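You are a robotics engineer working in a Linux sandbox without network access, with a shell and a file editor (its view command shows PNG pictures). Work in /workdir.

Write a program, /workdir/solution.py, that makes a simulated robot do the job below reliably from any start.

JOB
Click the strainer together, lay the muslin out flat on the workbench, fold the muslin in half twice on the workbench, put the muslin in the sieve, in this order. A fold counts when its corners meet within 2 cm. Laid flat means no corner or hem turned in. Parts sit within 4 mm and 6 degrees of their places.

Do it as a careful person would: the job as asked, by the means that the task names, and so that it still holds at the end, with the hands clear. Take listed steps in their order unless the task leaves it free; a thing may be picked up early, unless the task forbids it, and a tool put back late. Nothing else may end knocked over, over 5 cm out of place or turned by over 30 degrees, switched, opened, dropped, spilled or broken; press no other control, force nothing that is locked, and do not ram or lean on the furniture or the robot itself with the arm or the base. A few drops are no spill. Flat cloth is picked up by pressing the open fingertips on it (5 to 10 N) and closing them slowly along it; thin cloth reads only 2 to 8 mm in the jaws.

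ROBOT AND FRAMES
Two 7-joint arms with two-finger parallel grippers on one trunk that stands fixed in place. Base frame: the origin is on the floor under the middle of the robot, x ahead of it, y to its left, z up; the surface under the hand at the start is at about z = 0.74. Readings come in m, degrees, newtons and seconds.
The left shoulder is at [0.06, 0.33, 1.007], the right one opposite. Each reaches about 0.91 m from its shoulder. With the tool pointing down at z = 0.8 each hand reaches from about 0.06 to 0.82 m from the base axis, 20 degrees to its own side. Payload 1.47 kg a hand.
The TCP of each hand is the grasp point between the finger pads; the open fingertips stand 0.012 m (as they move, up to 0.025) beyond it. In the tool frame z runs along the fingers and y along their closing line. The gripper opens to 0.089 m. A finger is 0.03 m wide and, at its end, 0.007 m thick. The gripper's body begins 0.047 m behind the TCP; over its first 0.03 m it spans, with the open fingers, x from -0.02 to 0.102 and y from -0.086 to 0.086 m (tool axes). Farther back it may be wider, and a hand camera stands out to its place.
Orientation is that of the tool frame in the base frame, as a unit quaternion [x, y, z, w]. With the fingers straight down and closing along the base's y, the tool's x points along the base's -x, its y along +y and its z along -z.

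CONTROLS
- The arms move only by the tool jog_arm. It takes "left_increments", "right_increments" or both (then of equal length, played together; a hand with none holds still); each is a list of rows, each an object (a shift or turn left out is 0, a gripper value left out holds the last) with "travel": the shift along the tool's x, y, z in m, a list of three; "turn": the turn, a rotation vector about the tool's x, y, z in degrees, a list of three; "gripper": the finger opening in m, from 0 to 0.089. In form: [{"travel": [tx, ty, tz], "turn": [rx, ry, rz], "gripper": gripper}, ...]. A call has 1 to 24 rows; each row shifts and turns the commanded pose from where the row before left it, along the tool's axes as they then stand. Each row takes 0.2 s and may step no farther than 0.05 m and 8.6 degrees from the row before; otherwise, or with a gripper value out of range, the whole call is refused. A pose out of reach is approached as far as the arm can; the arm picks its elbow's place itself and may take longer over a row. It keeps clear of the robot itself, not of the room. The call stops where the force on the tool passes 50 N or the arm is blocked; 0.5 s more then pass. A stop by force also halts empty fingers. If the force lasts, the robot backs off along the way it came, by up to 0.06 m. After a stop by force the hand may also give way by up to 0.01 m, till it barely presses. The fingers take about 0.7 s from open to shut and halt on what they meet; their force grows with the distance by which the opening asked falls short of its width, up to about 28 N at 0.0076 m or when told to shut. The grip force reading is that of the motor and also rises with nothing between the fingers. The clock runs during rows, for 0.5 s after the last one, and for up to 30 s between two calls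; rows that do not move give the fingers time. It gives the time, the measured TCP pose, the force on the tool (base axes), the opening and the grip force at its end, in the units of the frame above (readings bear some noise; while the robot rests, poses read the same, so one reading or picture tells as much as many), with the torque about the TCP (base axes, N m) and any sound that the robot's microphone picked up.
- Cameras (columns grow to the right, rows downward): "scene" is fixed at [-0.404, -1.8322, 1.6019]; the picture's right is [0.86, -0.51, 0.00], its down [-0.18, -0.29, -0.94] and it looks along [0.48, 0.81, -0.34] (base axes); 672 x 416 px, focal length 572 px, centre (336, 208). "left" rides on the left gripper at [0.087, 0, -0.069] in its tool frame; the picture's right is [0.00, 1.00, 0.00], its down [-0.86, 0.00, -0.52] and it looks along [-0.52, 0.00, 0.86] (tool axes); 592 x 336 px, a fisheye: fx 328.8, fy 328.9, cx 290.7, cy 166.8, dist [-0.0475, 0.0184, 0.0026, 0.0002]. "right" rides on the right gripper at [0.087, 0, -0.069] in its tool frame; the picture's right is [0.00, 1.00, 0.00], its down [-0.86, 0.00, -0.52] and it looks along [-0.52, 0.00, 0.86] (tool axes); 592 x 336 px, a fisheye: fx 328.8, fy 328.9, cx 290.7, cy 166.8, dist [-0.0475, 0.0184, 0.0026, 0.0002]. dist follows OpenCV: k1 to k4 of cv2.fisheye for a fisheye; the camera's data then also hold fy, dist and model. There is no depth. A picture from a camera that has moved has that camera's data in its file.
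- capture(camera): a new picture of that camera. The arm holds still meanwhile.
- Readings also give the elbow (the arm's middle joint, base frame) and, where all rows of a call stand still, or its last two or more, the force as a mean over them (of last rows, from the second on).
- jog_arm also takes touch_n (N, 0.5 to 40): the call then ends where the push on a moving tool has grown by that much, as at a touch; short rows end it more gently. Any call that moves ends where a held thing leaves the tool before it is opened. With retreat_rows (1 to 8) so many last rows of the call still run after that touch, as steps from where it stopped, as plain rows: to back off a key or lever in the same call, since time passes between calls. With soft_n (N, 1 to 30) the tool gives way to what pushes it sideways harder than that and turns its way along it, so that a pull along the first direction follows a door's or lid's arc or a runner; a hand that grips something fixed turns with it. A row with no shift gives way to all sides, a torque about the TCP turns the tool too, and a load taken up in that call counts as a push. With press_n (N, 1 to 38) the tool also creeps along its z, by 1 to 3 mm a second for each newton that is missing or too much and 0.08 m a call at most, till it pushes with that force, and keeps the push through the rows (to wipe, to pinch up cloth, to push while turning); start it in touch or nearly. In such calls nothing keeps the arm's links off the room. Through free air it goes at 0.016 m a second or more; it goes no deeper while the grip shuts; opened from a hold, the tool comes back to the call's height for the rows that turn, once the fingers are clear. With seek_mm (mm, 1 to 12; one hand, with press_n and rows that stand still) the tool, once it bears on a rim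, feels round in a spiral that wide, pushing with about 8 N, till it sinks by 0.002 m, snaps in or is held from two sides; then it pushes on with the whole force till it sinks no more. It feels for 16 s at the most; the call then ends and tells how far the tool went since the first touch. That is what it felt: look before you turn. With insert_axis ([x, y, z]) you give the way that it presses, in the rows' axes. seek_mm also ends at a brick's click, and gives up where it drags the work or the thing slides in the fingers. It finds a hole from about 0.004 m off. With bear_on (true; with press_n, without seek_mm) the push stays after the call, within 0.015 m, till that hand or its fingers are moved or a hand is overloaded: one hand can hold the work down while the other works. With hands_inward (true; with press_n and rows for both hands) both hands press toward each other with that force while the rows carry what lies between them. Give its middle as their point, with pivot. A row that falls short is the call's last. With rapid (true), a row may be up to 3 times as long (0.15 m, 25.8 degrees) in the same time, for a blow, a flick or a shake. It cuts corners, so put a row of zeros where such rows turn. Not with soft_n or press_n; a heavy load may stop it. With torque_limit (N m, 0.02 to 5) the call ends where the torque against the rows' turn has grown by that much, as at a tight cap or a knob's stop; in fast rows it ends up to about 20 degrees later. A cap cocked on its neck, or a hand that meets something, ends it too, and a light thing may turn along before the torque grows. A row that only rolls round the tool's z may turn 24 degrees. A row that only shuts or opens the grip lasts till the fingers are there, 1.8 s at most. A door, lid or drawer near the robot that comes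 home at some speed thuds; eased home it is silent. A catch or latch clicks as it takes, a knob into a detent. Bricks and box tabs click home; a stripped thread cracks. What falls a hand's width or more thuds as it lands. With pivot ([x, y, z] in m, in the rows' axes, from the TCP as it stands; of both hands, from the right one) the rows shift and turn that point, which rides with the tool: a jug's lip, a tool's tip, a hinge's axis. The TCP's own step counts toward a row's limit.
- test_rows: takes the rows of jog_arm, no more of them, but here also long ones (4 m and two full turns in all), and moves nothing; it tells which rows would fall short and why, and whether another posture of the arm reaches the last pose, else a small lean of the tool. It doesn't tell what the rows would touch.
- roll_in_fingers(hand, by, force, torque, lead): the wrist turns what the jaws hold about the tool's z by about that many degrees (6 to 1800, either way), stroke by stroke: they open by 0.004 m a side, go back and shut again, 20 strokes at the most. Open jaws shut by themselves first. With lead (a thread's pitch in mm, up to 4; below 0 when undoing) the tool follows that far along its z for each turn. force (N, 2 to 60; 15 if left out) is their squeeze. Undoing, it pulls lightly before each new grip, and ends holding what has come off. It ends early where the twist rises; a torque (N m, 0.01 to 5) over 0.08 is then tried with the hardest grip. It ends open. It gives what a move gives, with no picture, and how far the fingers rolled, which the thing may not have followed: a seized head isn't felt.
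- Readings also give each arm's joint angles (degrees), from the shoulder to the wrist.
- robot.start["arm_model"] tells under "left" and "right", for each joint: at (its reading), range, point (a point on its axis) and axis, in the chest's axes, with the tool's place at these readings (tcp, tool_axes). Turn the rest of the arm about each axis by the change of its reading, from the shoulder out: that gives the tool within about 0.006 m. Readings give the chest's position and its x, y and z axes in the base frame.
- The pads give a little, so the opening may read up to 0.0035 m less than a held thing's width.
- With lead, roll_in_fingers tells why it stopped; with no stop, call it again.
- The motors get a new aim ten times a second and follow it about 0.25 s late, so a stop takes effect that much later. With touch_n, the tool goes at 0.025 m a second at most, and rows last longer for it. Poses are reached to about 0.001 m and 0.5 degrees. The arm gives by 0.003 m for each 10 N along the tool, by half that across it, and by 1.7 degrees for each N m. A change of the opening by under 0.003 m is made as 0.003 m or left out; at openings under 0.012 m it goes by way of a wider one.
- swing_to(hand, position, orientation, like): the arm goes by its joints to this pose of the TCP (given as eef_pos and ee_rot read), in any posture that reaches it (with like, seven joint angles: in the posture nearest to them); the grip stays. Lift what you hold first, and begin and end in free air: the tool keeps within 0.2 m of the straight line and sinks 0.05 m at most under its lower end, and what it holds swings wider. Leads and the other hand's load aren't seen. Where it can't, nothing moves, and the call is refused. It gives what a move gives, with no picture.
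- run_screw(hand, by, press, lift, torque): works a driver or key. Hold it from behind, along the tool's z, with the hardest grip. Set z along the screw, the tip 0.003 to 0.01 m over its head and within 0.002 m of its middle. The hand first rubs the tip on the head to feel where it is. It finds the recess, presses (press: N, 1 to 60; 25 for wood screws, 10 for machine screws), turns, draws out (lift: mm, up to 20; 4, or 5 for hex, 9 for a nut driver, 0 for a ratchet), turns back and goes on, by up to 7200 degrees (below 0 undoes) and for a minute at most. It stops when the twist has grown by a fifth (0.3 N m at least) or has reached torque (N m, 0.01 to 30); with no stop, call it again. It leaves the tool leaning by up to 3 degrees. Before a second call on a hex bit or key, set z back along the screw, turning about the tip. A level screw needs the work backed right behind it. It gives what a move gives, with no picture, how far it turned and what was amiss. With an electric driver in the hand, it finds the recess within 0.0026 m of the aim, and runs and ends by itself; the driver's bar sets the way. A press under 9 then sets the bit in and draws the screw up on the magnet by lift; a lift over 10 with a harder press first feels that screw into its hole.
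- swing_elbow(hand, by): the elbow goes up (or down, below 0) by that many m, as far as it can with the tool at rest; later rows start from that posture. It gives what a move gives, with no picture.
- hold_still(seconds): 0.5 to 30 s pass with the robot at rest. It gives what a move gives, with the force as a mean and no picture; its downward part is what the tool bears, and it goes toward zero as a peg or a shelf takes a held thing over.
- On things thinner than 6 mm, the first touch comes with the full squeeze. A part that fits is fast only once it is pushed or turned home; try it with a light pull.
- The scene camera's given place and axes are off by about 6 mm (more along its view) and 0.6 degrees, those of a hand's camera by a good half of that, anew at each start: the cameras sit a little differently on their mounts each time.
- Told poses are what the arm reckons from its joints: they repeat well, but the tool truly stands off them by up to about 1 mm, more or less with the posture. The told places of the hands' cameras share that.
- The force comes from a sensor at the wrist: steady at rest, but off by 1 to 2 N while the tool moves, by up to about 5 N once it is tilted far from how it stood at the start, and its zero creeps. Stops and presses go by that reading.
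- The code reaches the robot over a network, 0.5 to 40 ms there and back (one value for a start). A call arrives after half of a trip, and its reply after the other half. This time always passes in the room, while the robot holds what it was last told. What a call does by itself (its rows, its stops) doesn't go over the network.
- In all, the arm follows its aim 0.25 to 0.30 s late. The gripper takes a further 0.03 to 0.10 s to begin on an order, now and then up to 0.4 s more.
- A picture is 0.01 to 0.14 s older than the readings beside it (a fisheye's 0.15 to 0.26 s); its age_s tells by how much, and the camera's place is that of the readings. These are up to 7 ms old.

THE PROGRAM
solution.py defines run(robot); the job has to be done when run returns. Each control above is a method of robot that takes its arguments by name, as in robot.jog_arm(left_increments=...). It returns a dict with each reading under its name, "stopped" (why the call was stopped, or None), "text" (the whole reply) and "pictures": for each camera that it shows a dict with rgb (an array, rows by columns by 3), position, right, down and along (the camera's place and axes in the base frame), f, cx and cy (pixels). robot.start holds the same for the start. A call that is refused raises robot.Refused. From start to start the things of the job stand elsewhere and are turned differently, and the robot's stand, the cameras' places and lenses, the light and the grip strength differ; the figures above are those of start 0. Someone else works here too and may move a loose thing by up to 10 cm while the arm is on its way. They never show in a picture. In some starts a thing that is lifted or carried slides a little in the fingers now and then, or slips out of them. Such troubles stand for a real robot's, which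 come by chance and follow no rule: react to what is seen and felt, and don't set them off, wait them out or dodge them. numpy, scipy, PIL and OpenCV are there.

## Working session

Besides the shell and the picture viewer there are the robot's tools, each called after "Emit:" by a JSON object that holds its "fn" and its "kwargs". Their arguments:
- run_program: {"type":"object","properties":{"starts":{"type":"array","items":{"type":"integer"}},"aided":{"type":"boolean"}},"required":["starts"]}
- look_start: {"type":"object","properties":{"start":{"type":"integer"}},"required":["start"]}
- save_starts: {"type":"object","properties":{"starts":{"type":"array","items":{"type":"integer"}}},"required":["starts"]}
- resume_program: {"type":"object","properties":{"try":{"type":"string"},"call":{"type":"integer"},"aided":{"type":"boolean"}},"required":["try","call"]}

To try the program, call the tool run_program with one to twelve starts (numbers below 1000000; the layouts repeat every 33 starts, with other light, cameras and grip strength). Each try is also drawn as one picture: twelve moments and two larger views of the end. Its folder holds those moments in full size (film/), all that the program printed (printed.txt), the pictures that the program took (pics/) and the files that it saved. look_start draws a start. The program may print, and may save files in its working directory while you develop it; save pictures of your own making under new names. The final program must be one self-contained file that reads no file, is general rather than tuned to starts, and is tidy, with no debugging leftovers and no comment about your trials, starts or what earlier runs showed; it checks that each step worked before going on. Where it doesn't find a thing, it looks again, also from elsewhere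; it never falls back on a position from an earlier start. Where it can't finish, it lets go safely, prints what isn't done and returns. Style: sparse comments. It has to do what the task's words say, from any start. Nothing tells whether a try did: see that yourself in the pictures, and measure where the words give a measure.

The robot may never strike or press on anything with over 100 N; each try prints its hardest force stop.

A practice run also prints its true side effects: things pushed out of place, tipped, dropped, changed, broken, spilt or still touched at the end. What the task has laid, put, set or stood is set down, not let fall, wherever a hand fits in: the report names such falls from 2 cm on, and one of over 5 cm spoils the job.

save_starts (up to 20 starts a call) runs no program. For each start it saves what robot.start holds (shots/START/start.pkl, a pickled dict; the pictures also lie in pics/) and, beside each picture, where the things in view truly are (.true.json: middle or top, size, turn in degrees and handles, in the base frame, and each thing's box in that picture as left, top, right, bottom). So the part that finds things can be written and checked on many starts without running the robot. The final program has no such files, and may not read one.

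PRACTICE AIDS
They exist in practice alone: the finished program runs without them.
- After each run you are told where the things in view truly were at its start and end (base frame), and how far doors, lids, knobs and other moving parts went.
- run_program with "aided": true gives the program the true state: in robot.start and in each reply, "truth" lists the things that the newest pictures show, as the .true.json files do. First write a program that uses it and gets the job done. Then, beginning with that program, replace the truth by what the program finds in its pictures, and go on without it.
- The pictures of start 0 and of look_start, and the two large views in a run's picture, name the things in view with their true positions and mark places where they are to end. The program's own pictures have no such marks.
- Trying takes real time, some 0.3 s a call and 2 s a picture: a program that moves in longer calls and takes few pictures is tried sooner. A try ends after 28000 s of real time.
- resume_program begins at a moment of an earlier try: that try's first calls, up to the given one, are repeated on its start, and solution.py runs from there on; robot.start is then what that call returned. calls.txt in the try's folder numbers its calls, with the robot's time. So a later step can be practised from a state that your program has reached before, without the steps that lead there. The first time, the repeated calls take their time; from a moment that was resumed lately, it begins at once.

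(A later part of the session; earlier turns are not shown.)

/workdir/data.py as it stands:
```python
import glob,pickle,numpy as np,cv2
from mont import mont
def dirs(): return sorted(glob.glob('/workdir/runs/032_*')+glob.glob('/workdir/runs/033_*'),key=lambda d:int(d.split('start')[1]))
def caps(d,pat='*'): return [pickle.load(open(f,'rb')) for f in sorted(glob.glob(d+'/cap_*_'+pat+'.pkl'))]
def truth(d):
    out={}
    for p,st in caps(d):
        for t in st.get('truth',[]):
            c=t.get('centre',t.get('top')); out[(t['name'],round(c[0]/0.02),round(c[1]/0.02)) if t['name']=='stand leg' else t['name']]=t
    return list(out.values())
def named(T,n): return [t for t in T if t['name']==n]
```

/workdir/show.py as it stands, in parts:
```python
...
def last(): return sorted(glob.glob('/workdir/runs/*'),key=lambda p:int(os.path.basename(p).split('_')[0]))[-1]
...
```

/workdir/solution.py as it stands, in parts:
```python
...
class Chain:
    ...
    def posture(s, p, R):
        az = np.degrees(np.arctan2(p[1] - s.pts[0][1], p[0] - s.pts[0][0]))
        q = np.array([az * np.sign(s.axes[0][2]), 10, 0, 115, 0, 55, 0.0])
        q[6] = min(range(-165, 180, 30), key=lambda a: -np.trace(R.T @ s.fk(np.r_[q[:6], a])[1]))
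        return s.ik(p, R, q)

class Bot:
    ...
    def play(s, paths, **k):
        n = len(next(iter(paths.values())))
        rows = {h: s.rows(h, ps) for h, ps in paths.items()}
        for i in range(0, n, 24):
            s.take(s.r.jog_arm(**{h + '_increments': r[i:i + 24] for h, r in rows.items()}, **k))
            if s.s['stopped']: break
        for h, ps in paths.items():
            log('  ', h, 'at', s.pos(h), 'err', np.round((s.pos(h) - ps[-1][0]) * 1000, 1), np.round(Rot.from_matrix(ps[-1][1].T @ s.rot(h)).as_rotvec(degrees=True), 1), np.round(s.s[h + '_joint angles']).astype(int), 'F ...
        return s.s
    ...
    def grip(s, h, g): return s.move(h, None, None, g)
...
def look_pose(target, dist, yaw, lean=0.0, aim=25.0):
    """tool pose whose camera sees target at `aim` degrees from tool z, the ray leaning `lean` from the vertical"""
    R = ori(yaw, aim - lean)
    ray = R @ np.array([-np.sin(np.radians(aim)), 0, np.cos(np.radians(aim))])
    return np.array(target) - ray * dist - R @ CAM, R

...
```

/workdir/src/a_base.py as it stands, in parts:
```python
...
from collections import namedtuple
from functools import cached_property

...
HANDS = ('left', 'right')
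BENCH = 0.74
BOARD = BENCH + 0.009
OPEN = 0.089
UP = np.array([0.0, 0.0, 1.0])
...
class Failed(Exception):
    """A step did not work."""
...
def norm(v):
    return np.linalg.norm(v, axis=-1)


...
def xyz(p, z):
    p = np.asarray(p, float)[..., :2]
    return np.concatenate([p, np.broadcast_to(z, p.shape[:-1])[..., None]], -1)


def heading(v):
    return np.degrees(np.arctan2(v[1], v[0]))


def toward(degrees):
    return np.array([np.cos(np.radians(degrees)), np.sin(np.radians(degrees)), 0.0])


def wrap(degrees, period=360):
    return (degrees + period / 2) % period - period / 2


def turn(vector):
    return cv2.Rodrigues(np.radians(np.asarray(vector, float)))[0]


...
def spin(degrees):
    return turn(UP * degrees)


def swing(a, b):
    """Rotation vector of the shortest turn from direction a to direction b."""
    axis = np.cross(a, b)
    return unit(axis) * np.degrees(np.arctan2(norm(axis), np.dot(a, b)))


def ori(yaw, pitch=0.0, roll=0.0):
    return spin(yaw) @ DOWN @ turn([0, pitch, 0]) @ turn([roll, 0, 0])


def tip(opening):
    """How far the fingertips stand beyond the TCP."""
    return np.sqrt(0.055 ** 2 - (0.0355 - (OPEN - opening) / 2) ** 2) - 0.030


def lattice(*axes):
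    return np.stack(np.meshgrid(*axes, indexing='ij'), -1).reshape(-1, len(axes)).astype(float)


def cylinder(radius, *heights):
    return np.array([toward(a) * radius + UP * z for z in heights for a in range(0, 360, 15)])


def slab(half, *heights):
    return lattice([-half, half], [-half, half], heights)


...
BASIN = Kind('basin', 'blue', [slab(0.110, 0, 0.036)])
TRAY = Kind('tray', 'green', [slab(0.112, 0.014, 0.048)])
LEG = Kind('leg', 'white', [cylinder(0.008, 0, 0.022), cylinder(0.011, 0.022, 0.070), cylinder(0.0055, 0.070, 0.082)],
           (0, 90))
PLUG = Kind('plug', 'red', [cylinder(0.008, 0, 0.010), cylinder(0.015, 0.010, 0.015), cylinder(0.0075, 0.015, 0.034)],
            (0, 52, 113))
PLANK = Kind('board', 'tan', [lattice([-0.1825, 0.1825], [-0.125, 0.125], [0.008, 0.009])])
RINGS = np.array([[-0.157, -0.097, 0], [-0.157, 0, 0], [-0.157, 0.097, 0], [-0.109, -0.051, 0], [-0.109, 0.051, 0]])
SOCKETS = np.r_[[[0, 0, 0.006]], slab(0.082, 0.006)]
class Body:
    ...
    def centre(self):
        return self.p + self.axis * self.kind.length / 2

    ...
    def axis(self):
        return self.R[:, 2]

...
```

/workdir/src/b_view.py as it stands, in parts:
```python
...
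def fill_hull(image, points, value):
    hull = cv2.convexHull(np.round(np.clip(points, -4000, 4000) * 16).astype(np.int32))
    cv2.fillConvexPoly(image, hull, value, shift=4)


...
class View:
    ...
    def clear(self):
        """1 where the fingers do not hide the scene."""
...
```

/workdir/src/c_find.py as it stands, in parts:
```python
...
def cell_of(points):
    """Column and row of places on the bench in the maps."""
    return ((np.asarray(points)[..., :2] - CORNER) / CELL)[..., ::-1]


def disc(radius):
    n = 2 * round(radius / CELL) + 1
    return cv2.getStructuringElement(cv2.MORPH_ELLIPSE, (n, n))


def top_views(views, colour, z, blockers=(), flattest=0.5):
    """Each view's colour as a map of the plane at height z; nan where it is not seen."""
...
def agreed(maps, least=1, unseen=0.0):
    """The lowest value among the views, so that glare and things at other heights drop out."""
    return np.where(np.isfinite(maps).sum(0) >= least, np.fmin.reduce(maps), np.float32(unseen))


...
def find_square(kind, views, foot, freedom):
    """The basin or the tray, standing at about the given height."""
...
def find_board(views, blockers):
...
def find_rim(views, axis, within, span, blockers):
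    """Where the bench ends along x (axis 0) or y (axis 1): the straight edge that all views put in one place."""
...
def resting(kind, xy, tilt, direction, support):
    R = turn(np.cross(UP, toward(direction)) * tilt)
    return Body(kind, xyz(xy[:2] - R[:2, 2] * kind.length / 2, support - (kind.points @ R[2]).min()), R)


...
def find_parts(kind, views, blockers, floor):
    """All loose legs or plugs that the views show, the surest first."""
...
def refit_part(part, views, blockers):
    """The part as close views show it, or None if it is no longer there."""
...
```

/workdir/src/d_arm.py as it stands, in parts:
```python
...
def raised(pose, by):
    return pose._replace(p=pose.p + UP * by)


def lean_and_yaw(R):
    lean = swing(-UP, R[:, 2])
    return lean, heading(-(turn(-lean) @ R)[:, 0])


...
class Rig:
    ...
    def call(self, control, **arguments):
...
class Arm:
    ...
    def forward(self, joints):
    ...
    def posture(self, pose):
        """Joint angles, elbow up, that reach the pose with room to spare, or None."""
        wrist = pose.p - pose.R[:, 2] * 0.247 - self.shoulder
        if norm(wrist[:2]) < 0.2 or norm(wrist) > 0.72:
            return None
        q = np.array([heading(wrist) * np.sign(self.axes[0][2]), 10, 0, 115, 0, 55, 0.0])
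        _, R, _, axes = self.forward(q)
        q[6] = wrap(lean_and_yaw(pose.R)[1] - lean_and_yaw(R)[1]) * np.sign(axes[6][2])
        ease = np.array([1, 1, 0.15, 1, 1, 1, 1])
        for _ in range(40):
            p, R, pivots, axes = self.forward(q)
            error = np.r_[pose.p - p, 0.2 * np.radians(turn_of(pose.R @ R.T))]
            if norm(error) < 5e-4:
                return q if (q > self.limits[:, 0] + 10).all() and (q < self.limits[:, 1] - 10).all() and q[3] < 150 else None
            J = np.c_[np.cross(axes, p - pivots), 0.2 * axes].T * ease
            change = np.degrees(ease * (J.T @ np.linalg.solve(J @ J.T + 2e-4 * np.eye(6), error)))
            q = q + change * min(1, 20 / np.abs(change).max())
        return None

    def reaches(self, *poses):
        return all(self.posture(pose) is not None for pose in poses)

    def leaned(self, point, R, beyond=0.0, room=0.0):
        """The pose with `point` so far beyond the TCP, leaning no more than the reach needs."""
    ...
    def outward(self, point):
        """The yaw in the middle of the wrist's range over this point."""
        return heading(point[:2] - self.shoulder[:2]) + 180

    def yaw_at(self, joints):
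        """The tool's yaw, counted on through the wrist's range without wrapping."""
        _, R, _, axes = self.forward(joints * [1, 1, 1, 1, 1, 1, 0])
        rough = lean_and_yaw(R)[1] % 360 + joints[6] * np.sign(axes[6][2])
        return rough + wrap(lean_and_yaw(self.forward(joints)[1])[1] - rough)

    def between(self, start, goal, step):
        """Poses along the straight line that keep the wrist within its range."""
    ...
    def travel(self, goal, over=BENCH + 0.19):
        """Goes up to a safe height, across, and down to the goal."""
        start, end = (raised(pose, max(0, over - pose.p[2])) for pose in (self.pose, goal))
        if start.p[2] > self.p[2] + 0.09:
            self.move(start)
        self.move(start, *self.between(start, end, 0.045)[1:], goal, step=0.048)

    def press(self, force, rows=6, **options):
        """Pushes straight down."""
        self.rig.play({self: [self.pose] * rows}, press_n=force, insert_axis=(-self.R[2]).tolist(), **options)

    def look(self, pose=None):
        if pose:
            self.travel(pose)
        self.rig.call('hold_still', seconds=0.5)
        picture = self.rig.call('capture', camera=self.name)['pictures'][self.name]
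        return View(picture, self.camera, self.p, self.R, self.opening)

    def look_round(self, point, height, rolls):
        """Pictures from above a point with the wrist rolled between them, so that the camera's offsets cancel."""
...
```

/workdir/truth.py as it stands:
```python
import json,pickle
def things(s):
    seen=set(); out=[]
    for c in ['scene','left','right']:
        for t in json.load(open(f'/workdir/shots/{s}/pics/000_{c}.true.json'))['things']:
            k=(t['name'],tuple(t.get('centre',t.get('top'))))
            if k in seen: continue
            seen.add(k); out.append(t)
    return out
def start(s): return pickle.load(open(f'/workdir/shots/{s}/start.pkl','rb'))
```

```bash
cd /workdir; cat > src/e_bench.py <<'E'
# ---------------------------------------------------------------- the workbench

MARGINS = (0.0, 0.004, 0.010, 0.020)
HAND_BODY = np.concatenate([lattice(np.linspace(-0.02, 0.102, 9), np.linspace(-0.086, 0.086, 12), [-0.044, -0.08]),
                            lattice([0.115], [-0.03, 0, 0.03], [-0.06, -0.10]),
                            cylinder(0.05, -0.10, -0.12, -0.14, -0.16), cylinder(0.065, -0.19, -0.22, -0.25, -0.29)])


@cache
def hand_points(opening):
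    """Points on the hand, in the tool frame, anywhere between this opening and shut."""
    fingers = [lattice([-0.015, 0, 0.015], side * (opening / 2 + np.array([0, thickness])), [z])
               for side in (-1, 1) for z, thickness in ((tip(0), 0.007), (0.0, 0.013), (-0.025, 0.024))]
    return np.concatenate(fingers + [HAND_BODY])


class Bench:
    """What lies where."""

    def __init__(self, rig):
        self.rig = rig
        self.floor = np.full(GRID.shape[:2], BENCH, np.float32)
        self.basin = self.tray = self.board = self.home = self.front = self.side = None
        self.parts, self.seated, self.maps = [], {}, []

    def find_basin(self, arm, near):
        """Locates the basin from close above, and calibrates the hand's camera on it."""
        for shift in (0, 0.2, -0.15):
            far = arm.look(look_pose(xyz(near[:2] + [0, shift], BENCH), 0.46, 180, -6))
            basin = find_square(BASIN, [far], BENCH, 'xyw')
            if basin:
                views = arm.look_round(basin.p, 0.22, (-120, 0, 120))
                close = find_square(BASIN, views, BENCH, 'xyw')
                if close and norm(close.p - basin.p) < 0.015:
                    self.basin = fit(close, views + [far], 'xyw', (12, 6, 3, 2), calibrate=True)
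                    check(self.basin, arm.camera.offset * [1000, 1000, 1000, 1, 1, 1])  #D
                    return views + [far]
        raise Failed('the basin is not found')

    def survey(self, shift=0.0):
        """Pictures of the left half of the bench."""
        spots = [((0.48, 0.44), 95, 15), ((0.60, 0.35), 180, -22), ((0.36, 0.35), 180, 5), ((0.48, 0.45), 265, 5),
                 ((0.48, 0.20), 255, 15)]
        return [self.rig.left.look(look_pose((x, y + shift, BENCH), 0.42, yaw, lean)) for (x, y), yaw, lean in spots]

    def explore(self):
        right = self.find_basin(self.rig.right, np.array([0.46, -0.27]))
        right.append(self.rig.right.look(look_pose((0.66, -0.27, BENCH), 0.42, 180, -28)))
        self.home = self.basin
        for shift in (0, 0.1, -0.1):
            left = self.survey(shift)
            self.tray = find_square(TRAY, left, BOARD, 'xyzw')
            if self.tray:
                self.tray = fit(self.tray, left, calibrate=True)
                self.board = find_board(left, [self.tray, self.basin])
                if self.board:
                    break
        else:
            raise Failed('the tray on its board is not found')
        blockers = [self.basin, self.tray]
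        x, y, _ = self.basin.p
        self.front = find_rim(left + right, 0, (0.195, x - 0.06), (y, y + 0.9), blockers + [self.board])
        self.side = find_rim(right, 1, (y - 0.35, y - 0.06), (self.front, self.front + 0.6), blockers)
        check(self.tray), log('front', self.front, 'side', self.side, 'board', self.board.p, self.board.yaw)  #D

        others = agreed(top_views(left + right, 'pale', BENCH, blockers + [self.board], 0.35)) > 0.5
        others = cv2.morphologyEx(np.uint8(ndimage.binary_fill_holes(others)), cv2.MORPH_OPEN, disc(0.03))
        others *= GRID[..., 0] > self.front + 0.1
        self.floor += np.minimum(others * 0.045 + cv2.distanceTransform(others, cv2.DIST_L2, 3) * CELL * 2.5, 0.28)
        self.floor[(GRID[..., 0] < self.front) | (GRID[..., 1] < self.side)] = BENCH - 0.001
        self.floor[GRID[..., 0] < 0.175] = BENCH + 0.045
        fill_hull(self.floor, cell_of(self.board.place(PLANK.points)), BOARD)
        for ring in self.board.place(RINGS):
            fill_hull(self.floor, cell_of(ring + cylinder(0.017, 0)), BENCH + 0.023)
        self.take_stock(left)

    def take_stock(self, views):
        blockers = [self.tray] + list(self.seated.values())
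        self.parts = []
        for kind, count in ((PLUG, 1), (LEG, 4)):
            count -= sum(part.kind is kind for part in self.seated.values())
            self.parts += find_parts(kind, views, blockers, self.floor)[:count] if count else []
        [check(part) for part in self.parts]  #D

    def map_obstacles(self, but=None):
        heights = self.floor.copy()
        if but is not self.basin:
            for piece in [BASIN.points, slab(0.104, 0.004)] + [s + cylinder(0.013, 0.021) for s in SOCKETS[1:]]:
                fill_hull(heights, cell_of(self.basin.place(piece)), BENCH + piece[:, 2].max())
        for body in [self.tray] + self.parts + list(self.seated.values()):
            for piece in body.kind.pieces if body is not but else ():
                layer = np.zeros_like(heights)
                fill_hull(layer, cell_of(body.place(piece)), body.place(piece)[:, 2].max())
                heights = np.maximum(heights, layer)
        self.maps = np.array([cv2.dilate(heights, disc(margin)) for margin in MARGINS])

    def overlap(self, points):
        """For each margin: how far the points would have to rise to be clear of everything."""
        column, row = np.clip(np.round(cell_of(points)).astype(int), 0, np.array(GRID.shape[1::-1]) - 1).T
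        return (self.maps[:, row, column] - points[:, 2]).max(1)

    def tightness(self, pose):
        """A cost for how near the hand comes to other things; infinite if it meets them."""
        return (0, 8, 30, 150, np.inf)[(self.overlap(hand_points(pose.opening) @ pose.R.T + pose.p) > 0).sum()]


E
cat > src/f_build.py <<'E'
# ---------------------------------------------------------------- the strainer

Move = namedtuple('Move', 'pick place goal socket')


def carried(pose, body, goal):
    """Where the hand is once the body that it holds has come to the goal."""
    T = goal.R @ body.R.T
    return Pose(goal.p + T @ (pose.p - body.p), T @ pose.R, pose.opening)


def riding(body, start, end):
    """Where the held body is once the hand has gone from start to end."""
    T = end.R @ start.R.T
    return Body(body.kind, end.p + T @ (body.p - start.p), T @ body.R)


def grasps(part):
    """Hand poses that hold a leg or the plug across its axis."""
    upright = part.tilt < 70
    if part.kind is LEG:
        hold, width, depth = (0.052, 0.022, 0.018) if upright else (0.048, 0.022, 0.0085)
    else:
        hold, width, depth = (0.027, 0.015, 0.008) if upright else (0.0125, 0.030, 0.009)
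    normal = part.axis if upright else UP
    for yaw in range(0, 360, 15) if part.tilt < 10 else (heading(part.axis), heading(part.axis) + 180):
        for pitch in (0, 12, 24, -12) if part.tilt < 10 else (0, 15, 30, 38, 45, 52, 58):
            R = ori(yaw, pitch)
            sine, cosine = R[:, 0] @ normal, -R[:, 2] @ normal
            if cosine > (0.85 if upright else 0.5):
                x = -0.012 * sine
                z = tip(width) - (depth - (0.015 - abs(x)) * abs(sine)) / cosine
                yield Pose(part.place([0, 0, hold]) - R @ [x, 0, z], R, width + 0.016)


class Assembly:
    """The right hand brings the basin to the middle, the left one clicks the parts into it."""

    def __init__(self, rig, bench):
        self.rig, self.bench, self.arm = rig, bench, rig.left

    def run(self):
        self.attempt(self.fetch_basin, 4, lambda: self.bench.find_basin(self.rig.right, self.bench.basin.p))
        self.bench.find_basin(self.arm, self.bench.basin.p)
        for _ in range(14):
            if len(self.bench.seated) < len(SOCKETS):
                self.attempt(self.next_part, 5, self.look_again)
        if len(self.bench.seated) < len(SOCKETS):
            raise Failed('not all parts are in')
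        self.attempt(self.mount_tray, 5, self.look_again)

    def attempt(self, step, times, recover):
        for left in range(times - 1, -1, -1):
            try:
                return step()
            except Failed as trouble:
                if not left:
                    raise
                print(f'trying again: {trouble}')
                let_go(self.rig)
                recover()

    def look_again(self):
        bench = self.bench
        for shift in (0, -0.12, 0.15):
            near = [self.arm.look(look_pose(xyz(bench.basin.p, BENCH), 0.40, yaw, lean)) for yaw, lean in ((200, -15), (70, 0))]
            views = bench.survey(shift) + near
            bench.basin = find_square(BASIN, near, BENCH, 'xyw') or bench.basin
            trays = [find_square(TRAY, views, foot, 'xyzuvw') for foot in (BOARD, BENCH + 0.045, BENCH + 0.08)]
            bench.tray = max(filter(None, trays), key=lambda tray: tray.match, default=bench.tray)
            bench.take_stock(views)
            if len(bench.parts) + len(bench.seated) == len(SOCKETS) and any(trays):
                break
        self.locate_basin()

    def locate_basin(self):
        views = self.arm.look_round(self.bench.basin.p, 0.20, (-85, 85))
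        self.bench.basin = find_square(BASIN, views, BENCH, 'xyw') or self.bench.basin
        check(self.bench.basin)  #D

    def fetch_basin(self):
        bench = self.bench
        bench.map_obstacles(but=bench.basin)
        footprint = lattice(np.linspace(-0.12, 0.12, 25), np.linspace(0.06, 0.125, 7), [BENCH + 0.004])
        goal = np.array([bench.front + 0.135, bench.home.p[1], BENCH])
        while bench.overlap(footprint + goal + [0, 0.005, 0])[-1] < 0 and goal[1] < 0.03:
            goal[1] += 0.005
        drag(self.rig.right, bench.basin, Body(BASIN, goal, np.eye(3)))
        bench.basin = Body(BASIN, goal, np.eye(3))
        park(self.rig.right)

    def cost(self, pose):
        lean, yaw = lean_and_yaw(pose.R)
        strain = max(0, abs(wrap(yaw - self.arm.outward(pose.p))) - 110)
        cramped = np.inf if (pose.p - pose.R[:, 2] * 0.247)[0] < 0.14 else 0
        return self.bench.tightness(pose) + 0.5 * norm(lean) + 0.3 * strain + cramped

    def plan(self, part, picks, goals):
        """The easiest way within reach to bring the part to one of the goals, given as (cost, body, socket)."""
        picks = [(cost, pick) for pick in picks if (cost := self.cost(pick)) < np.inf and self.arm.reaches(pick, raised(pick, 0.08))]
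        options = []
        for cost, pick in sorted(picks, key=lambda pair: pair[0])[:60]:
            for extra, goal, socket in goals:
                place = carried(pick, part, goal)
                twist = np.diff([wrap(lean_and_yaw(pose.R)[1] - self.arm.outward(pose.p)) for pose in (pick, place)])[0]
                options.append((cost + extra + self.cost(place) + 0.08 * abs(twist), Move(pick, place, goal, socket)))
        for cost, move in sorted(options, key=lambda pair: pair[0]):
            if cost < np.inf and self.arm.reaches(move.place, raised(move.place, 0.08)):
                log('plan', part.kind.name, round(cost), move.socket, [(pose.p, *map(np.round, lean_and_yaw(pose.R)), self.bench.tightness(pose)) for pose in move[:2]])  #D
                return move
        return None

    def plan_direct(self, part):
        bench = self.bench
        places = bench.basin.place(SOCKETS)
        sockets = [0] if part.kind is PLUG else [i for i in range(1, 5) if i not in bench.seated]
        upright = turn(swing(part.axis, UP)) @ part.R
        for i in sorted(sockets, key=lambda i: -norm(places[i] - self.arm.shoulder)) if part.tilt < 10 else [None]:
            goals = [(0, Body(part.kind, places[k], spin(a) @ upright), k)
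                     for k in sockets if i in (k, None) for a in range(0, 360, 15)]
            if move := self.plan(part, grasps(part), goals):
                return move
        return None

    def plan_by_way(self, part):
        """Puts the part down again, turned so that it can then go straight in."""
        bench = self.bench
        spots = lattice(np.arange(bench.front + 0.07, 0.66, 0.035), np.arange(-0.1, 0.75, 0.035), [BENCH + 0.002])
        around = lattice(*[np.linspace(-0.7, 0.7, 7) * part.kind.length] * 2, [0])
        spots = sorted((p for p in spots if bench.overlap(around + p)[-1] < 0), key=lambda p: norm(p - part.centre))
        tilt = max(t for t in part.kind.rests if t <= 90)
        for spot in spots[:40:2]:
            goals = []
            for direction in range(0, 360, 30):
                goal = resting(part.kind, spot, tilt, direction, BENCH + 0.001)
                level = turn(np.cross(UP, toward(heading(part.axis))) * (tilt - part.tilt))
                goal.R = spin(direction - heading(part.axis)) @ level @ part.R
                if onward := self.plan_direct(goal):
                    goals.append((self.cost(onward.pick), goal, None))
            if move := self.plan(part, grasps(part), goals):
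                return move
        return None

    def plan_part(self, part, planners):
        self.bench.map_obstacles(but=part)
        return next(filter(None, (planner(part) for planner in planners)), None)

    def next_part(self):
        bench, arm = self.bench, self.arm
        queue = sorted(bench.parts, key=lambda part: (part.tilt > 10, part.kind is LEG, norm(part.p - bench.basin.p)))
        planners = self.plan_direct, self.plan_by_way
        guess = next((part for planner in planners for part in queue if self.plan_part(part, [planner])), None)
        if guess is None:
            raise Failed('no further part is seen within reach')
        views = arm.look_round(guess.centre, 0.15, (-80, 80))
        part = refit_part(guess, views, [bench.tray])
        if part is None:
            raise Failed(f'the {guess.kind.name} is not where it was seen')
        check(part)  #D
        bench.parts[bench.parts.index(guess)] = part
        move = self.plan_part(part, planners)
        if move is None:
            raise Failed(f'the {part.kind.name} cannot be gripped')
        self.pick(part, move.pick, [bench.tray])
        bench.parts.remove(part)
        if move.socket is None:
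            self.carry(part, move, 0.012)
            arm.move(move.place._replace(opening=None), step=0.003, touch_n=3)
            self.release(move.place)
            bench.parts.append(move.goal)
        else:
            self.carry(part, move, 0.036)
            self.insert(part, move)

    def pick(self, body, pose, blockers):
        arm = self.arm
        arm.travel(raised(pose, 0.07)._replace(opening=OPEN))
        seen = fit(body, [arm.look()], 'xy', (12, 5, 2.5), blockers)
        log('before pick', (seen.p - body.p) * 1000, seen.match)  #D
        if seen.match < 0.25 or norm(seen.p - body.p) > 0.006:
            raise Failed(f'the {body.kind.name} has moved')
        arm.grip(pose.opening)
        if arm.move(raised(pose, 0.05), pose, step=0.005, touch_n=6) and arm.p[2] > pose.p[2] + 0.003:
            arm.move(raised(pose, 0.07))
            raise Failed(f'the fingers met something over the {body.kind.name}')
        arm.grip(0)
        log('picked', arm.opening)  #D
        if not 0.002 < arm.opening < 0.033:
            raise Failed(f'the {body.kind.name} is not in the fingers')

    def carry(self, body, move, above):
        """Carries the body gently, no higher than the things on the way call for."""
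        bench, arm = self.bench, self.arm
        load = body.kind.points if body.kind is not TRAY else lattice(*[np.linspace(-0.112, 0.112, 9)] * 2, [0])
        load = (body.place(load) - move.pick.p) @ move.pick.R
        path = arm.between(move.pick, move.place._replace(opening=None), 0.014)
        for i, pose in enumerate(path):
            pose.p[0] += np.clip(bench.front + 0.06 - pose.p[0], 0, 0.007 * min(i, len(path) - 1 - i))
        lift = [max(bench.overlap(load @ pose.R.T + pose.p)[-1] + 0.016, 0.014,
                    bench.overlap(hand_points(0.02) @ pose.R.T + pose.p)[-1] + 0.010) for pose in path]
        lift[-1] = max(lift[-1], above)
        lift = ndimage.maximum_filter1d(lift, 5, mode='nearest')
        arm.move(*(raised(pose, up) for pose, up in zip(path, lift)), raised(path[-1], above), step=0.017)
        if arm.opening < 0.002:
            raise Failed(f'the {body.kind.name} slipped out')

    def release(self, pose):
        self.arm.grip(pose.opening)
        self.arm.move(raised(self.arm.pose, 0.075), step=0.025)

    def insert(self, part, move):
        bench, arm = self.bench, self.arm
        view = arm.look()
        held = riding(part, move.pick, arm.pose)
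        check(held, 'expected in hand'), check(fit(held, [view]), 'seen in hand')  #D
        basin = fit(bench.basin, [view], 'xyw', (14, 6, 3, 2.5), [held] + list(bench.seated.values()))
        check(bench.basin, 'known'), check(basin, 'at hover')  #D
        seat = move.place._replace(opening=None)
        self.rig.snapped = False
        arm.move(raised(seat, 0.026 if part.kind is LEG else 0.014), step=0.01)
        arm.move(seat, step=0.003, touch_n=4)
        log('first stop', (arm.p - seat.p) * 1000)  #D
        if arm.p[2] > seat.p[2] + 0.004:
            arm.press(16, seek_mm=5)
        else:
            arm.press(18)
        log('pressed', (arm.p - seat.p) * 1000, self.rig.snapped)  #D
        if arm.p[2] > seat.p[2] + 0.005:
            raise Failed(f'the {part.kind.name} does not go in')
        self.release(move.place)
        if not self.rig.snapped:
            self.push_on(move.goal.place([0, 0, part.kind.length]))
        bench.seated[move.socket] = move.goal

    def push_on(self, point):
        """Pushes a part home with the shut fingers and checks that its top is then at this point."""
        arm = self.arm
        pose = arm.leaned(point, ori(arm.outward(point) + 90), tip(0), 0.06)
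        arm.travel(raised(pose, 0.04)._replace(opening=0))
        touched = arm.move(raised(pose, -0.006), step=0.004, touch_n=4)
        arm.press(22) if touched else None
        proud = arm.p[2] - pose.p[2]
        log('push_on', touched, proud, self.rig.snapped)  #D
        arm.move(raised(pose, 0.06))
        if not touched or abs(proud) > 0.004:
            raise Failed('a part is not home')

    def mount_tray(self):
        bench, arm = self.bench, self.arm
        self.locate_basin()
        views = arm.look_round(bench.tray.p, 0.23, (-85, 85))
        tray = bench.tray = find_square(TRAY, views, bench.tray.p[2], 'xyzuvw') or bench.tray
        check(tray)  #D
        bench.map_obstacles(but=tray)
        picks = [Pose(tray.place(toward(a) * 0.11 + UP * 0.048), tray.R @ ori(a + flip, pitch), 0.03)
                 for a in range(0, 360, 90) for flip in (90, -90) for pitch in (0, 15)]
        goals = [(0, Body(TRAY, bench.basin.p + UP * 0.076, spin(a) @ bench.basin.R), None) for a in range(0, 360, 90)]
        move = self.plan(tray, picks, goals)
        if move is None:
            raise Failed('the tray cannot be gripped')
        self.pick(tray, move.pick, [])
        self.carry(tray, move, 0.026)
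        view = arm.look()
        held = riding(tray, move.pick, arm.pose)
        check(held, 'expected in hand'), check(fit(held, [view]), 'seen in hand')  #D
        seat = move.place._replace(opening=None)
        self.rig.snapped = False
        arm.move(seat, step=0.003, touch_n=4)
        log('first stop', (arm.p - seat.p) * 1000)  #D
        self.release(move.place)
        bench.tray = move.goal
        self.push_on(move.goal.place([0, 0, 0.018]))


def park(arm):
    arm.travel(Pose(np.array([0.36, arm.shoulder[1] * 1.3, BENCH + 0.26]), ori(180), OPEN))


def drag(arm, body, goal):
    """Slides the basin, or the tray with all that is under it, over the bench by its right wall."""
    yaw = wrap(body.yaw, 90)
    body = Body(body.kind, body.p, spin(yaw))
    wall = body.kind.points[-1] * [0, -1, 1] + [0, 0.002, 0.002]
    for pitch in (0, 15, -15):
        hold = Pose(body.place(wall), ori(180 + yaw, pitch), 0.036)
        if arm.reaches(hold, carried(hold, body, goal)):
            break
    arm.travel(raised(hold, 0.09)._replace(opening=OPEN))
    seen = fit(body, [arm.look()], 'xy', (12, 5, 2.5))
    log('before drag', (seen.p - body.p) * 1000, seen.match)  #D
    if seen.match < 0.25 or norm(seen.p - body.p) > 0.008:
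        raise Failed(f'the {body.kind.name} has moved')
    arm.move(raised(hold, 0.032))
    if arm.move(hold, step=0.005, touch_n=6):
        raise Failed(f'the fingers met the {body.kind.name}')
    arm.grip(0)
    if not 0.001 < arm.opening < 0.009:
        raise Failed(f'the wall of the {body.kind.name} is not in the fingers')
    arm.move(carried(hold, body, goal)._replace(opening=None), step=0.015)
    arm.grip(hold.opening)
    arm.move(raised(arm.pose, 0.08))


def let_go(rig):
    """Sets down whatever the hands hold, and lifts them clear."""
    for arm in rig.left, rig.right:
        if 0.001 < arm.opening < 0.033 and rig.read[arm.name + '_grip_force'] > 8:
            arm.move(raised(arm.pose, BENCH + 0.027 - arm.p[2]), step=0.005, touch_n=3)
        if arm.p[2] < BENCH + 0.19:
            arm.grip(min(OPEN, arm.opening + 0.014))
            arm.move(raised(arm.pose, 0.08), step=0.02)


E
cat > src/y_run.py <<'E'
def run(robot):
    rig = Rig(robot)
    bench = Bench(rig)
    for arm in rig.right, rig.left:
        rest = Pose(np.array([0.42, arm.shoulder[1], BENCH + 0.33]), ori(180))
        rig.call('swing_to', hand=arm.name, position=rest.p.tolist(), orientation=Rotation.from_matrix(rest.R).as_quat().tolist(),
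                 like=arm.posture(rest).tolist())
    bench.explore()
    Assembly(rig, bench).run()
    park(rig.left)
E
cat > src/z_dev.py <<'E'


# ================= dev hooks
import pickle as _pk, time as _tm, traceback as _tb
np.set_printoptions(precision=4, suppress=True, linewidth=250, legacy='1.25')
_S = {'t': 0, 'truth': [], 'n': 0, 'calls': 0}
_print = print
def log(*a):
    with open('log.txt', 'a') as f: _print('%6.1f #%d' % (_S['t'], _S['calls']), *a, file=f)
def print(*a): _print(*a); log('PRINT', *a)
_NAMES = {'basin': 'catch basin', 'tray': 'mesh tray', 'leg': 'stand leg', 'plug': 'drain plug'}
def check(b, *a):
    T = [t for t in _S['truth'] if t['name'] == _NAMES[b.kind.name]]
    if not T: return log('CHECK', b.kind.name, b.centre, 'tilt %.0f m %.2f' % (b.tilt, b.match), *a)
    t = min(T, key=lambda t: norm(t['centre'] - b.centre))
    log('CHECK', b.kind.name, b.centre.round(3), 'err', ((b.centre - t['centre']) * 1000).round(1), 'tilt %.0f/%d' % (b.tilt, t['tilt']), 'yaw %.1f' % wrap(b.yaw - t['yaw'], 90) if b.kind in (TRAY, BASIN) else '', 'm %.2f' % b.match, *a)
def cloth(*a):
    for m in _S['truth']:
        if m['name'] == 'muslin':
            c = np.array(m['own_corners']); log('CLOTH', *a, (c * 1000).round().astype(int).tolist(), 'top', m['top_z'], 'open', m['lies_open'], 'sides', (norm(c - np.roll(c, -1, 0)) * 1000).round().astype(int)); return c
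class _Spy:
    def __init__(s, robot): s.r = robot; s.start = robot.start; s.Refused = robot.Refused; s.last = dict(robot.start)
    def __getattr__(s, name):
        def f(**k):
            r = getattr(s.r, name)(**k); _S['calls'] += 1
            s.last.update(r); _S['t'] = s.last['time']
            if r.get('truth'): _S['truth'] = r['truth']
            extra = [l[:150] for l in r['text'].split('\n') if not l.startswith(('time', 'left_', 'right_', 'chest', 'right joints', 'left joints', 'truth', 'taken', 'stops so far', 'head pan')) and 'as much as was asked' not in l]
            if name in ('jog_arm', 'swing_to'):
                for h in HANDS:
                    if h + '_increments' in k or k.get('hand') == h:
                        log('   .', h[0], np.array(r[h + '_eef_pos']), np.round(r[h + '_joint angles']).astype(int), 'F', r[h + '_contact_force'], 'g', r[h + '_opening'], r[h + '_grip_force'], {a: b for a, b in k.items() if a[-2:] in ('_n', 'mm')} or '')
            if extra: log('!!', extra)
            if name == 'capture':
                _S['n'] += 1; _pk.dump((r['pictures'][k['camera']], {a: b for a, b in s.last.items() if a != 'pictures'}), open('cap_%03d_%s.pkl' % (_S['calls'], k['camera']), 'wb'))
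            return r
        return f
_run = run
def run(robot):
    t = _tm.time()
    try: _run(_Spy(robot))
    except Exception: print(_tb.format_exc()[-900:])
    log('END wall %.0f cpu %.0f' % (_tm.time() - t, _tm.process_time()))
E
cat > build.sh <<'E'
#!/bin/bash
cd /workdir
if [ "$1" = final ]; then cat src/[a-y]_*.py | grep -v '  #D$' > solution.py; else cat src/[a-y]_*.py $1 src/z_dev.py > solution.py; fi
python3 -c "import solution" && wc -l solution.py
E
chmod +x build.sh; sed -i 's/^from functools import cached_property/from functools import cache, cached_property/' src/a_base.py; echo 'log=check=cloth=lambda *a:None' >> vt.py; ./build.sh
cat > t7.py <<'E'
from vt import *
import truth as TR
class Fake: pass
r=Fake(); r.start=TR.start(0); rig=Rig(r); L=rig.left
print(L.forward(L.joints)[:2],L.pose)
for arm in rig.left,rig.right:
  for x in (0.27,0.3,0.35,0.5,0.7,0.75,0.77):
    for yaw in (30,180,330):
        t=time.time(); q=arm.posture(Pose(np.array([x,arm.shoulder[1],0.8]),ori(yaw))); print(x,yaw,None if q is None else (q.round(),round(arm.yaw_at(q))),round(time.time()-t,3),end=' | ')
    print()
for (x,y),yaw,lean in [((0.48, 0.44), 95, 15), ((0.60, 0.35), 180, -22), ((0.36, 0.35), 180, 5), ((0.48, 0.45), 265, 5),((0.48, 0.20), 255, 15)]:
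    for s in (0,-0.12,0.15):
        p=look_pose((x,y+s,BENCH),0.42,yaw,lean); q=L.posture(p); print(p.p,None if q is None else q.round())
for t in ((0.515,-0.09),(0.365,0.03)):
  for a in ((0.46,180,-6),(0.4,200,-15),(0.4,70,0)): print(t,a,L.posture(look_pose((*t,BENCH),*a)))
E
python3 t7.py
```

```text
1167 solution.py
(array([0.5718, 0.2501, 0.9856]), array([[-1.    , -0.0016,  0.002 ],
       [-0.0016,  1.    ,  0.0014],
       [-0.002 ,  0.0014, -1.    ]])) Pose(p=array([0.5717, 0.2499, 0.9854]), R=array([[-1.   , -0.   ,  0.002],
       [ 0.   ,  1.   ,  0.002],
       [-0.002,  0.002, -1.   ]]), opening=None)
0.27 30 None 0.009 | 0.27 180 None 0.004 | 0.27 330 None 0.004 | 
0.3 30 None 0.002 | 0.3 180 None 0.005 | 0.3 330 None 0.002 | 
0.35 30 None 0.005 | 0.35 180 None 0.005 | 0.35 330 None 0.005 | 
0.5 30 (array([   0.,   11.,    0.,  135.,    0.,   35., -150.]), 30) 0.002 | 0.5 180 (array([  0.,  11.,   0., 135.,   0.,  35.,   0.]), 180) 0.005 | 0.5 330 (array([  0.,  11.,   0., 135.,   0.,  35., 150.]), 330) 0.002 | 
0.7 30 (array([   0.,   44.,    0.,   82.,   -0.,   54., -150.]), 30) 0.006 | 0.7 180 (array([ 0., 44., -0., 82., -0., 54.,  0.]), 180) 0.005 | 0.7 330 (array([  0.,  44.,   0.,  82.,  -0.,  54., 150.]), 330) 0.002 | 
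0.75 30 (array([   0.,   56.,   -0.,   60.,   -0.,   64., -150.]), 30) 0.005 | 0.75 180 (array([ 0., 56., -0., 60., -0., 64.,  0.]), 180) 0.006 | 0.75 330 (array([  0.,  56.,  -0.,  60.,  -0.,  64., 150.]), 330) 0.003 | 
0.77 30 (array([   0.,   63.,   -0.,   47.,   -0.,   70., -150.]), 30) 0.006 | 0.77 180 (array([ 0., 63., -0., 47., -0., 70.,  0.]), 180) 0.003 | 0.77 330 (array([  0.,  63.,  -0.,  47.,  -0.,  70., 150.]), 330) 0.007 | 
0.27 30 None 0.006 | 0.27 180 None 0.005 | 0.27 330 None 0.006 | 
0.3 30 None 0.003 | 0.3 180 None 0.002 | 0.3 330 None 0.002 | 
0.35 30 None 0.002 | 0.35 180 None 0.002 | 0.35 330 None 0.002 | 
0.5 30 (array([ -0.,  11.,  -0., 135.,  -0.,  34., 150.]), 30) 0.002 | 0.5 180 (array([ -0.,  11.,  -0., 135.,   0.,  35.,  -0.]), 180) 0.002 | 0.5 330 (array([  -0.,   11.,   -0.,  135.,   -0.,   34., -150.]), 330) 0.002 | 
0.7 30 (array([ -0.,  44.,  -0.,  82.,   0.,  54., 150.]), 30) 0.002 | 0.7 180 (array([-0., 44., -0., 82.,  0., 54., -0.]), 180) 0.002 | 0.7 330 (array([  -0.,   44.,   -0.,   82.,    0.,   54., -150.]), 330) 0.002 | 
0.75 30 (array([ -0.,  56.,  -0.,  60.,   0.,  64., 150.]), 30) 0.003 | 0.75 180 (array([-0., 56., -0., 60.,  0., 64., -0.]), 180) 0.003 | 0.75 330 (array([  -0.,   56.,   -0.,   60.,    0.,   64., -150.]), 330) 0.002 | 
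0.77 30 (array([ -0.,  63.,  -0.,  47.,   0.,  70., 150.]), 30) 0.003 | 0.77 180 (array([-0., 63., -0., 47.,  0., 70., -0.]), 180) 0.003 | 0.77 330 (array([  -0.,   63.,   -0.,   47.,    0.,   70., -150.]), 330) 0.003 | 
[0.4831 0.4051 1.0626] [ -15.   -8.    0.  111.   10.   80. -102.]
[0.4831 0.2851 1.0626] [  1. -12.   0. 114.  10.  77. -87.]
[0.4831 0.5551 1.0626] [ -32.    4.    0.   96.    9.   85. -119.]
[0.4338 0.35   1.0187] None
[0.4338 0.23   1.0187] None
[0.4338 0.5    1.0187] None
[0.3385 0.35   1.0638] None
[0.3385 0.23   1.0638] [ 26. -53.  -0. 148.  -9.  67.  28.]
[0.3385 0.5    1.0638] [-40. -44.   0. 143.  14.  66. -44.]
[0.4781 0.4285 1.0638] [ -3. -13.  -0. 117. -21.  74.  87.]
[0.4781 0.3085 1.0638] [ 14. -11.  -0. 114. -20.  81. 103.]
[0.4781 0.5785 1.0638] [-23.  -7.  -0. 113. -19.  66.  69.]
[0.4891 0.2338 1.0626] [ 18.  -8.  -0. 110. -10.  78.  95.]
[0.4891 0.1138 1.0626] [ 32.   2.  -0.  99. -10.  82. 108.]
[0.4891 0.3838 1.0626] [ -2. -12.  -0. 115. -10.  74.  75.]
(0.515, -0.09) (0.46, 180, -6) [ 58.2478   1.498   -0.1716 102.4553 -29.7004  61.8906  69.0284]
(0.515, -0.09) (0.4, 200, -15) [ 68.6906  15.7277  -0.2801  96.3033 -42.3009  72.2903 103.3887]
(0.515, -0.09) (0.4, 70, 0) [ 29.2321  20.2925   0.1739  82.5995  25.6028  74.3545 -87.0344]
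(0.365, 0.03) (0.46, 180, -6) [ 70.9828 -32.3209  -0.0775 132.6324 -30.9379  71.3818  78.8315]
(0.365, 0.03) (0.4, 200, -15) [ 83.4188 -13.3199  -0.1547 128.5403 -39.6435  78.8777 116.2109]
(0.365, 0.03) (0.4, 70, 0) [ 24.9495 -16.8262   0.1367 125.4872  26.4904  71.0176 -93.6221]
```

```bash
cd /workdir; wc -l src/*; python3 - <<'E'
s=open('src/d_arm.py').read()
s=s.replace("if norm(wrist[:2]) < 0.2 or norm(wrist) > 0.72:","if norm(wrist[:2]) < 0.11 or norm((pose.p - self.shoulder)[:2]) < 0.205 or norm(wrist) > 0.72:").replace(" and q[3] < 150 else"," else")
open('src/d_arm.py','w').write(s)
E
python3 t7.py | sed -n '6,8p;23,28p' | cut -c1-150; ./build.sh
```

```text
  137 src/a_base.py
  202 src/b_view.py
  169 src/c_find.py
  187 src/d_arm.py
  106 src/e_bench.py
  313 src/f_build.py
   10 src/y_run.py
   43 src/z_dev.py
 1167 total
0.27 30 None 0.003 | 0.27 180 None 0.002 | 0.27 330 None 0.002 | 
0.3 30 None 0.002 | 0.3 180 None 0.002 | 0.3 330 None 0.002 | 
0.35 30 (array([   0.,  -15.,    0.,  165.,    0.,   30., -150.]), 30) 0.002 | 0.35 180 (array([  0., -15.,   0., 165.,   0.,  30.,  -0.]), 180) 0.002
[0.4338 0.35   1.0187] [ -3. -51.  -0. 170.   9.  14. -10.]
[0.4338 0.23   1.0187] [ 15. -46.   0. 165. -38.  18.  47.]
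[0.4338 0.5    1.0187] [-29. -37.  -0. 157.  53.  27. -70.]
[0.3385 0.35   1.0638] [ -6. -58.   0. 150.   2.  68.  -6.]
[0.3385 0.23   1.0638] [ 26. -53.  -0. 148.  -9.  67.  28.]
[0.3385 0.5    1.0638] [-40. -44.   0. 143.  14.  66. -44.]
1167 solution.py
```

Emit:
{"fn": "run_program", "kwargs": {"starts": [1], "aided": true}}

```text
start 1: the program ran to its end; ended at 655 s after 393 calls; force stops 0; side effects: strain leg3 on the floor; picture: runs/034_start1/film.png
truly, at the start (base frame, m): catch basin middle [0.469, -0.304, 0.758], turned -96.0 degrees; mesh tray middle [0.634, 0.439, 0.773], turned -116.0 degrees; drain plug middle [0.452, 0.494, 0.757], turned -83.0 degrees; stand leg middle [0.47, 0.183, 0.751], turned 1.0 degrees; stand leg middle [0.445, 0.366, 0.79], turned 139.0 degrees; stand leg middle [0.527, 0.235, 0.79], turned 96.0 degrees; stand leg middle [0.361, 0.265, 0.781], turned 112.0 degrees; muslin middle [0.71, -0.287, 0.76], its own corners [[0.803, -0.225, 0.741], [0.767, -0.337, 0.741], [0.716, -0.437, 0.758], [0.59, -0.216, 0.763]], 34% lying open; workbench top [0.73, 0.3, 0.74], turned -90.0 degrees; sieve top [0.634, 0.439, 0.767], turned -116.0 degrees; strainer board middle [0.555, 0.355, 0.751], turned -90.0 degrees
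truly, at the end (base frame, m): catch basin middle [0.459, 0.033, 0.758], turned -89.0 degrees; mesh tray middle [0.634, 0.439, 0.773], turned -116.0 degrees; drain plug middle [0.459, 0.033, 0.763], turned -145.0 degrees; stand leg middle [0.376, 0.114, 0.787], turned 85.0 degrees; stand leg middle [0.54, 0.116, 0.787], turned 110.0 degrees; stand leg middle [0.541, -0.048, 0.787], turned 65.0 degrees; muslin middle [0.71, -0.287, 0.759], its own corners [[0.803, -0.225, 0.741], [0.767, -0.337, 0.741], [0.716, -0.437, 0.758], [0.576, -0.213, 0.742]], 35% lying open; workbench top [0.73, 0.3, 0.74], turned -90.0 degrees; sieve top [0.634, 0.439, 0.767], turned -116.0 degrees; strainer board middle [0.555, 0.355, 0.751], turned -90.0 degrees
trying again: no further part is seen within reach
trying again: stopped in row 15 (left hand): the held thing left the tool; the commanded pose is now the measured one
trying again: no further part is seen within reach
trying again: no further part is seen within reach
Traceback (most recent call last):
  File "solution.py", line 1165, in run
    try: _run(_Spy(robot))
         ~~~~^^^^^^^^^^^^^
  File "solution.py", line 1123, in run
    Assembly(rig, bench).run()
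    ~~~~~~~~~~~~~~~~~~~~~~~~^^
  File "solution.py", line 848, in run
    self.attempt(self.next_part, 5, self.look_again)
    ~~~~~~~~~~~~^^^^^^^^^^^^^^^^^^^^^^^^^^^^^^^^^^^^
  File "solution.py", line 856, in attempt
    return step()
  File "solution.py", line 955, in next_part
    raise Failed('no further part is seen within reach')
<run_path>.Failed: no further part is seen within reach
```

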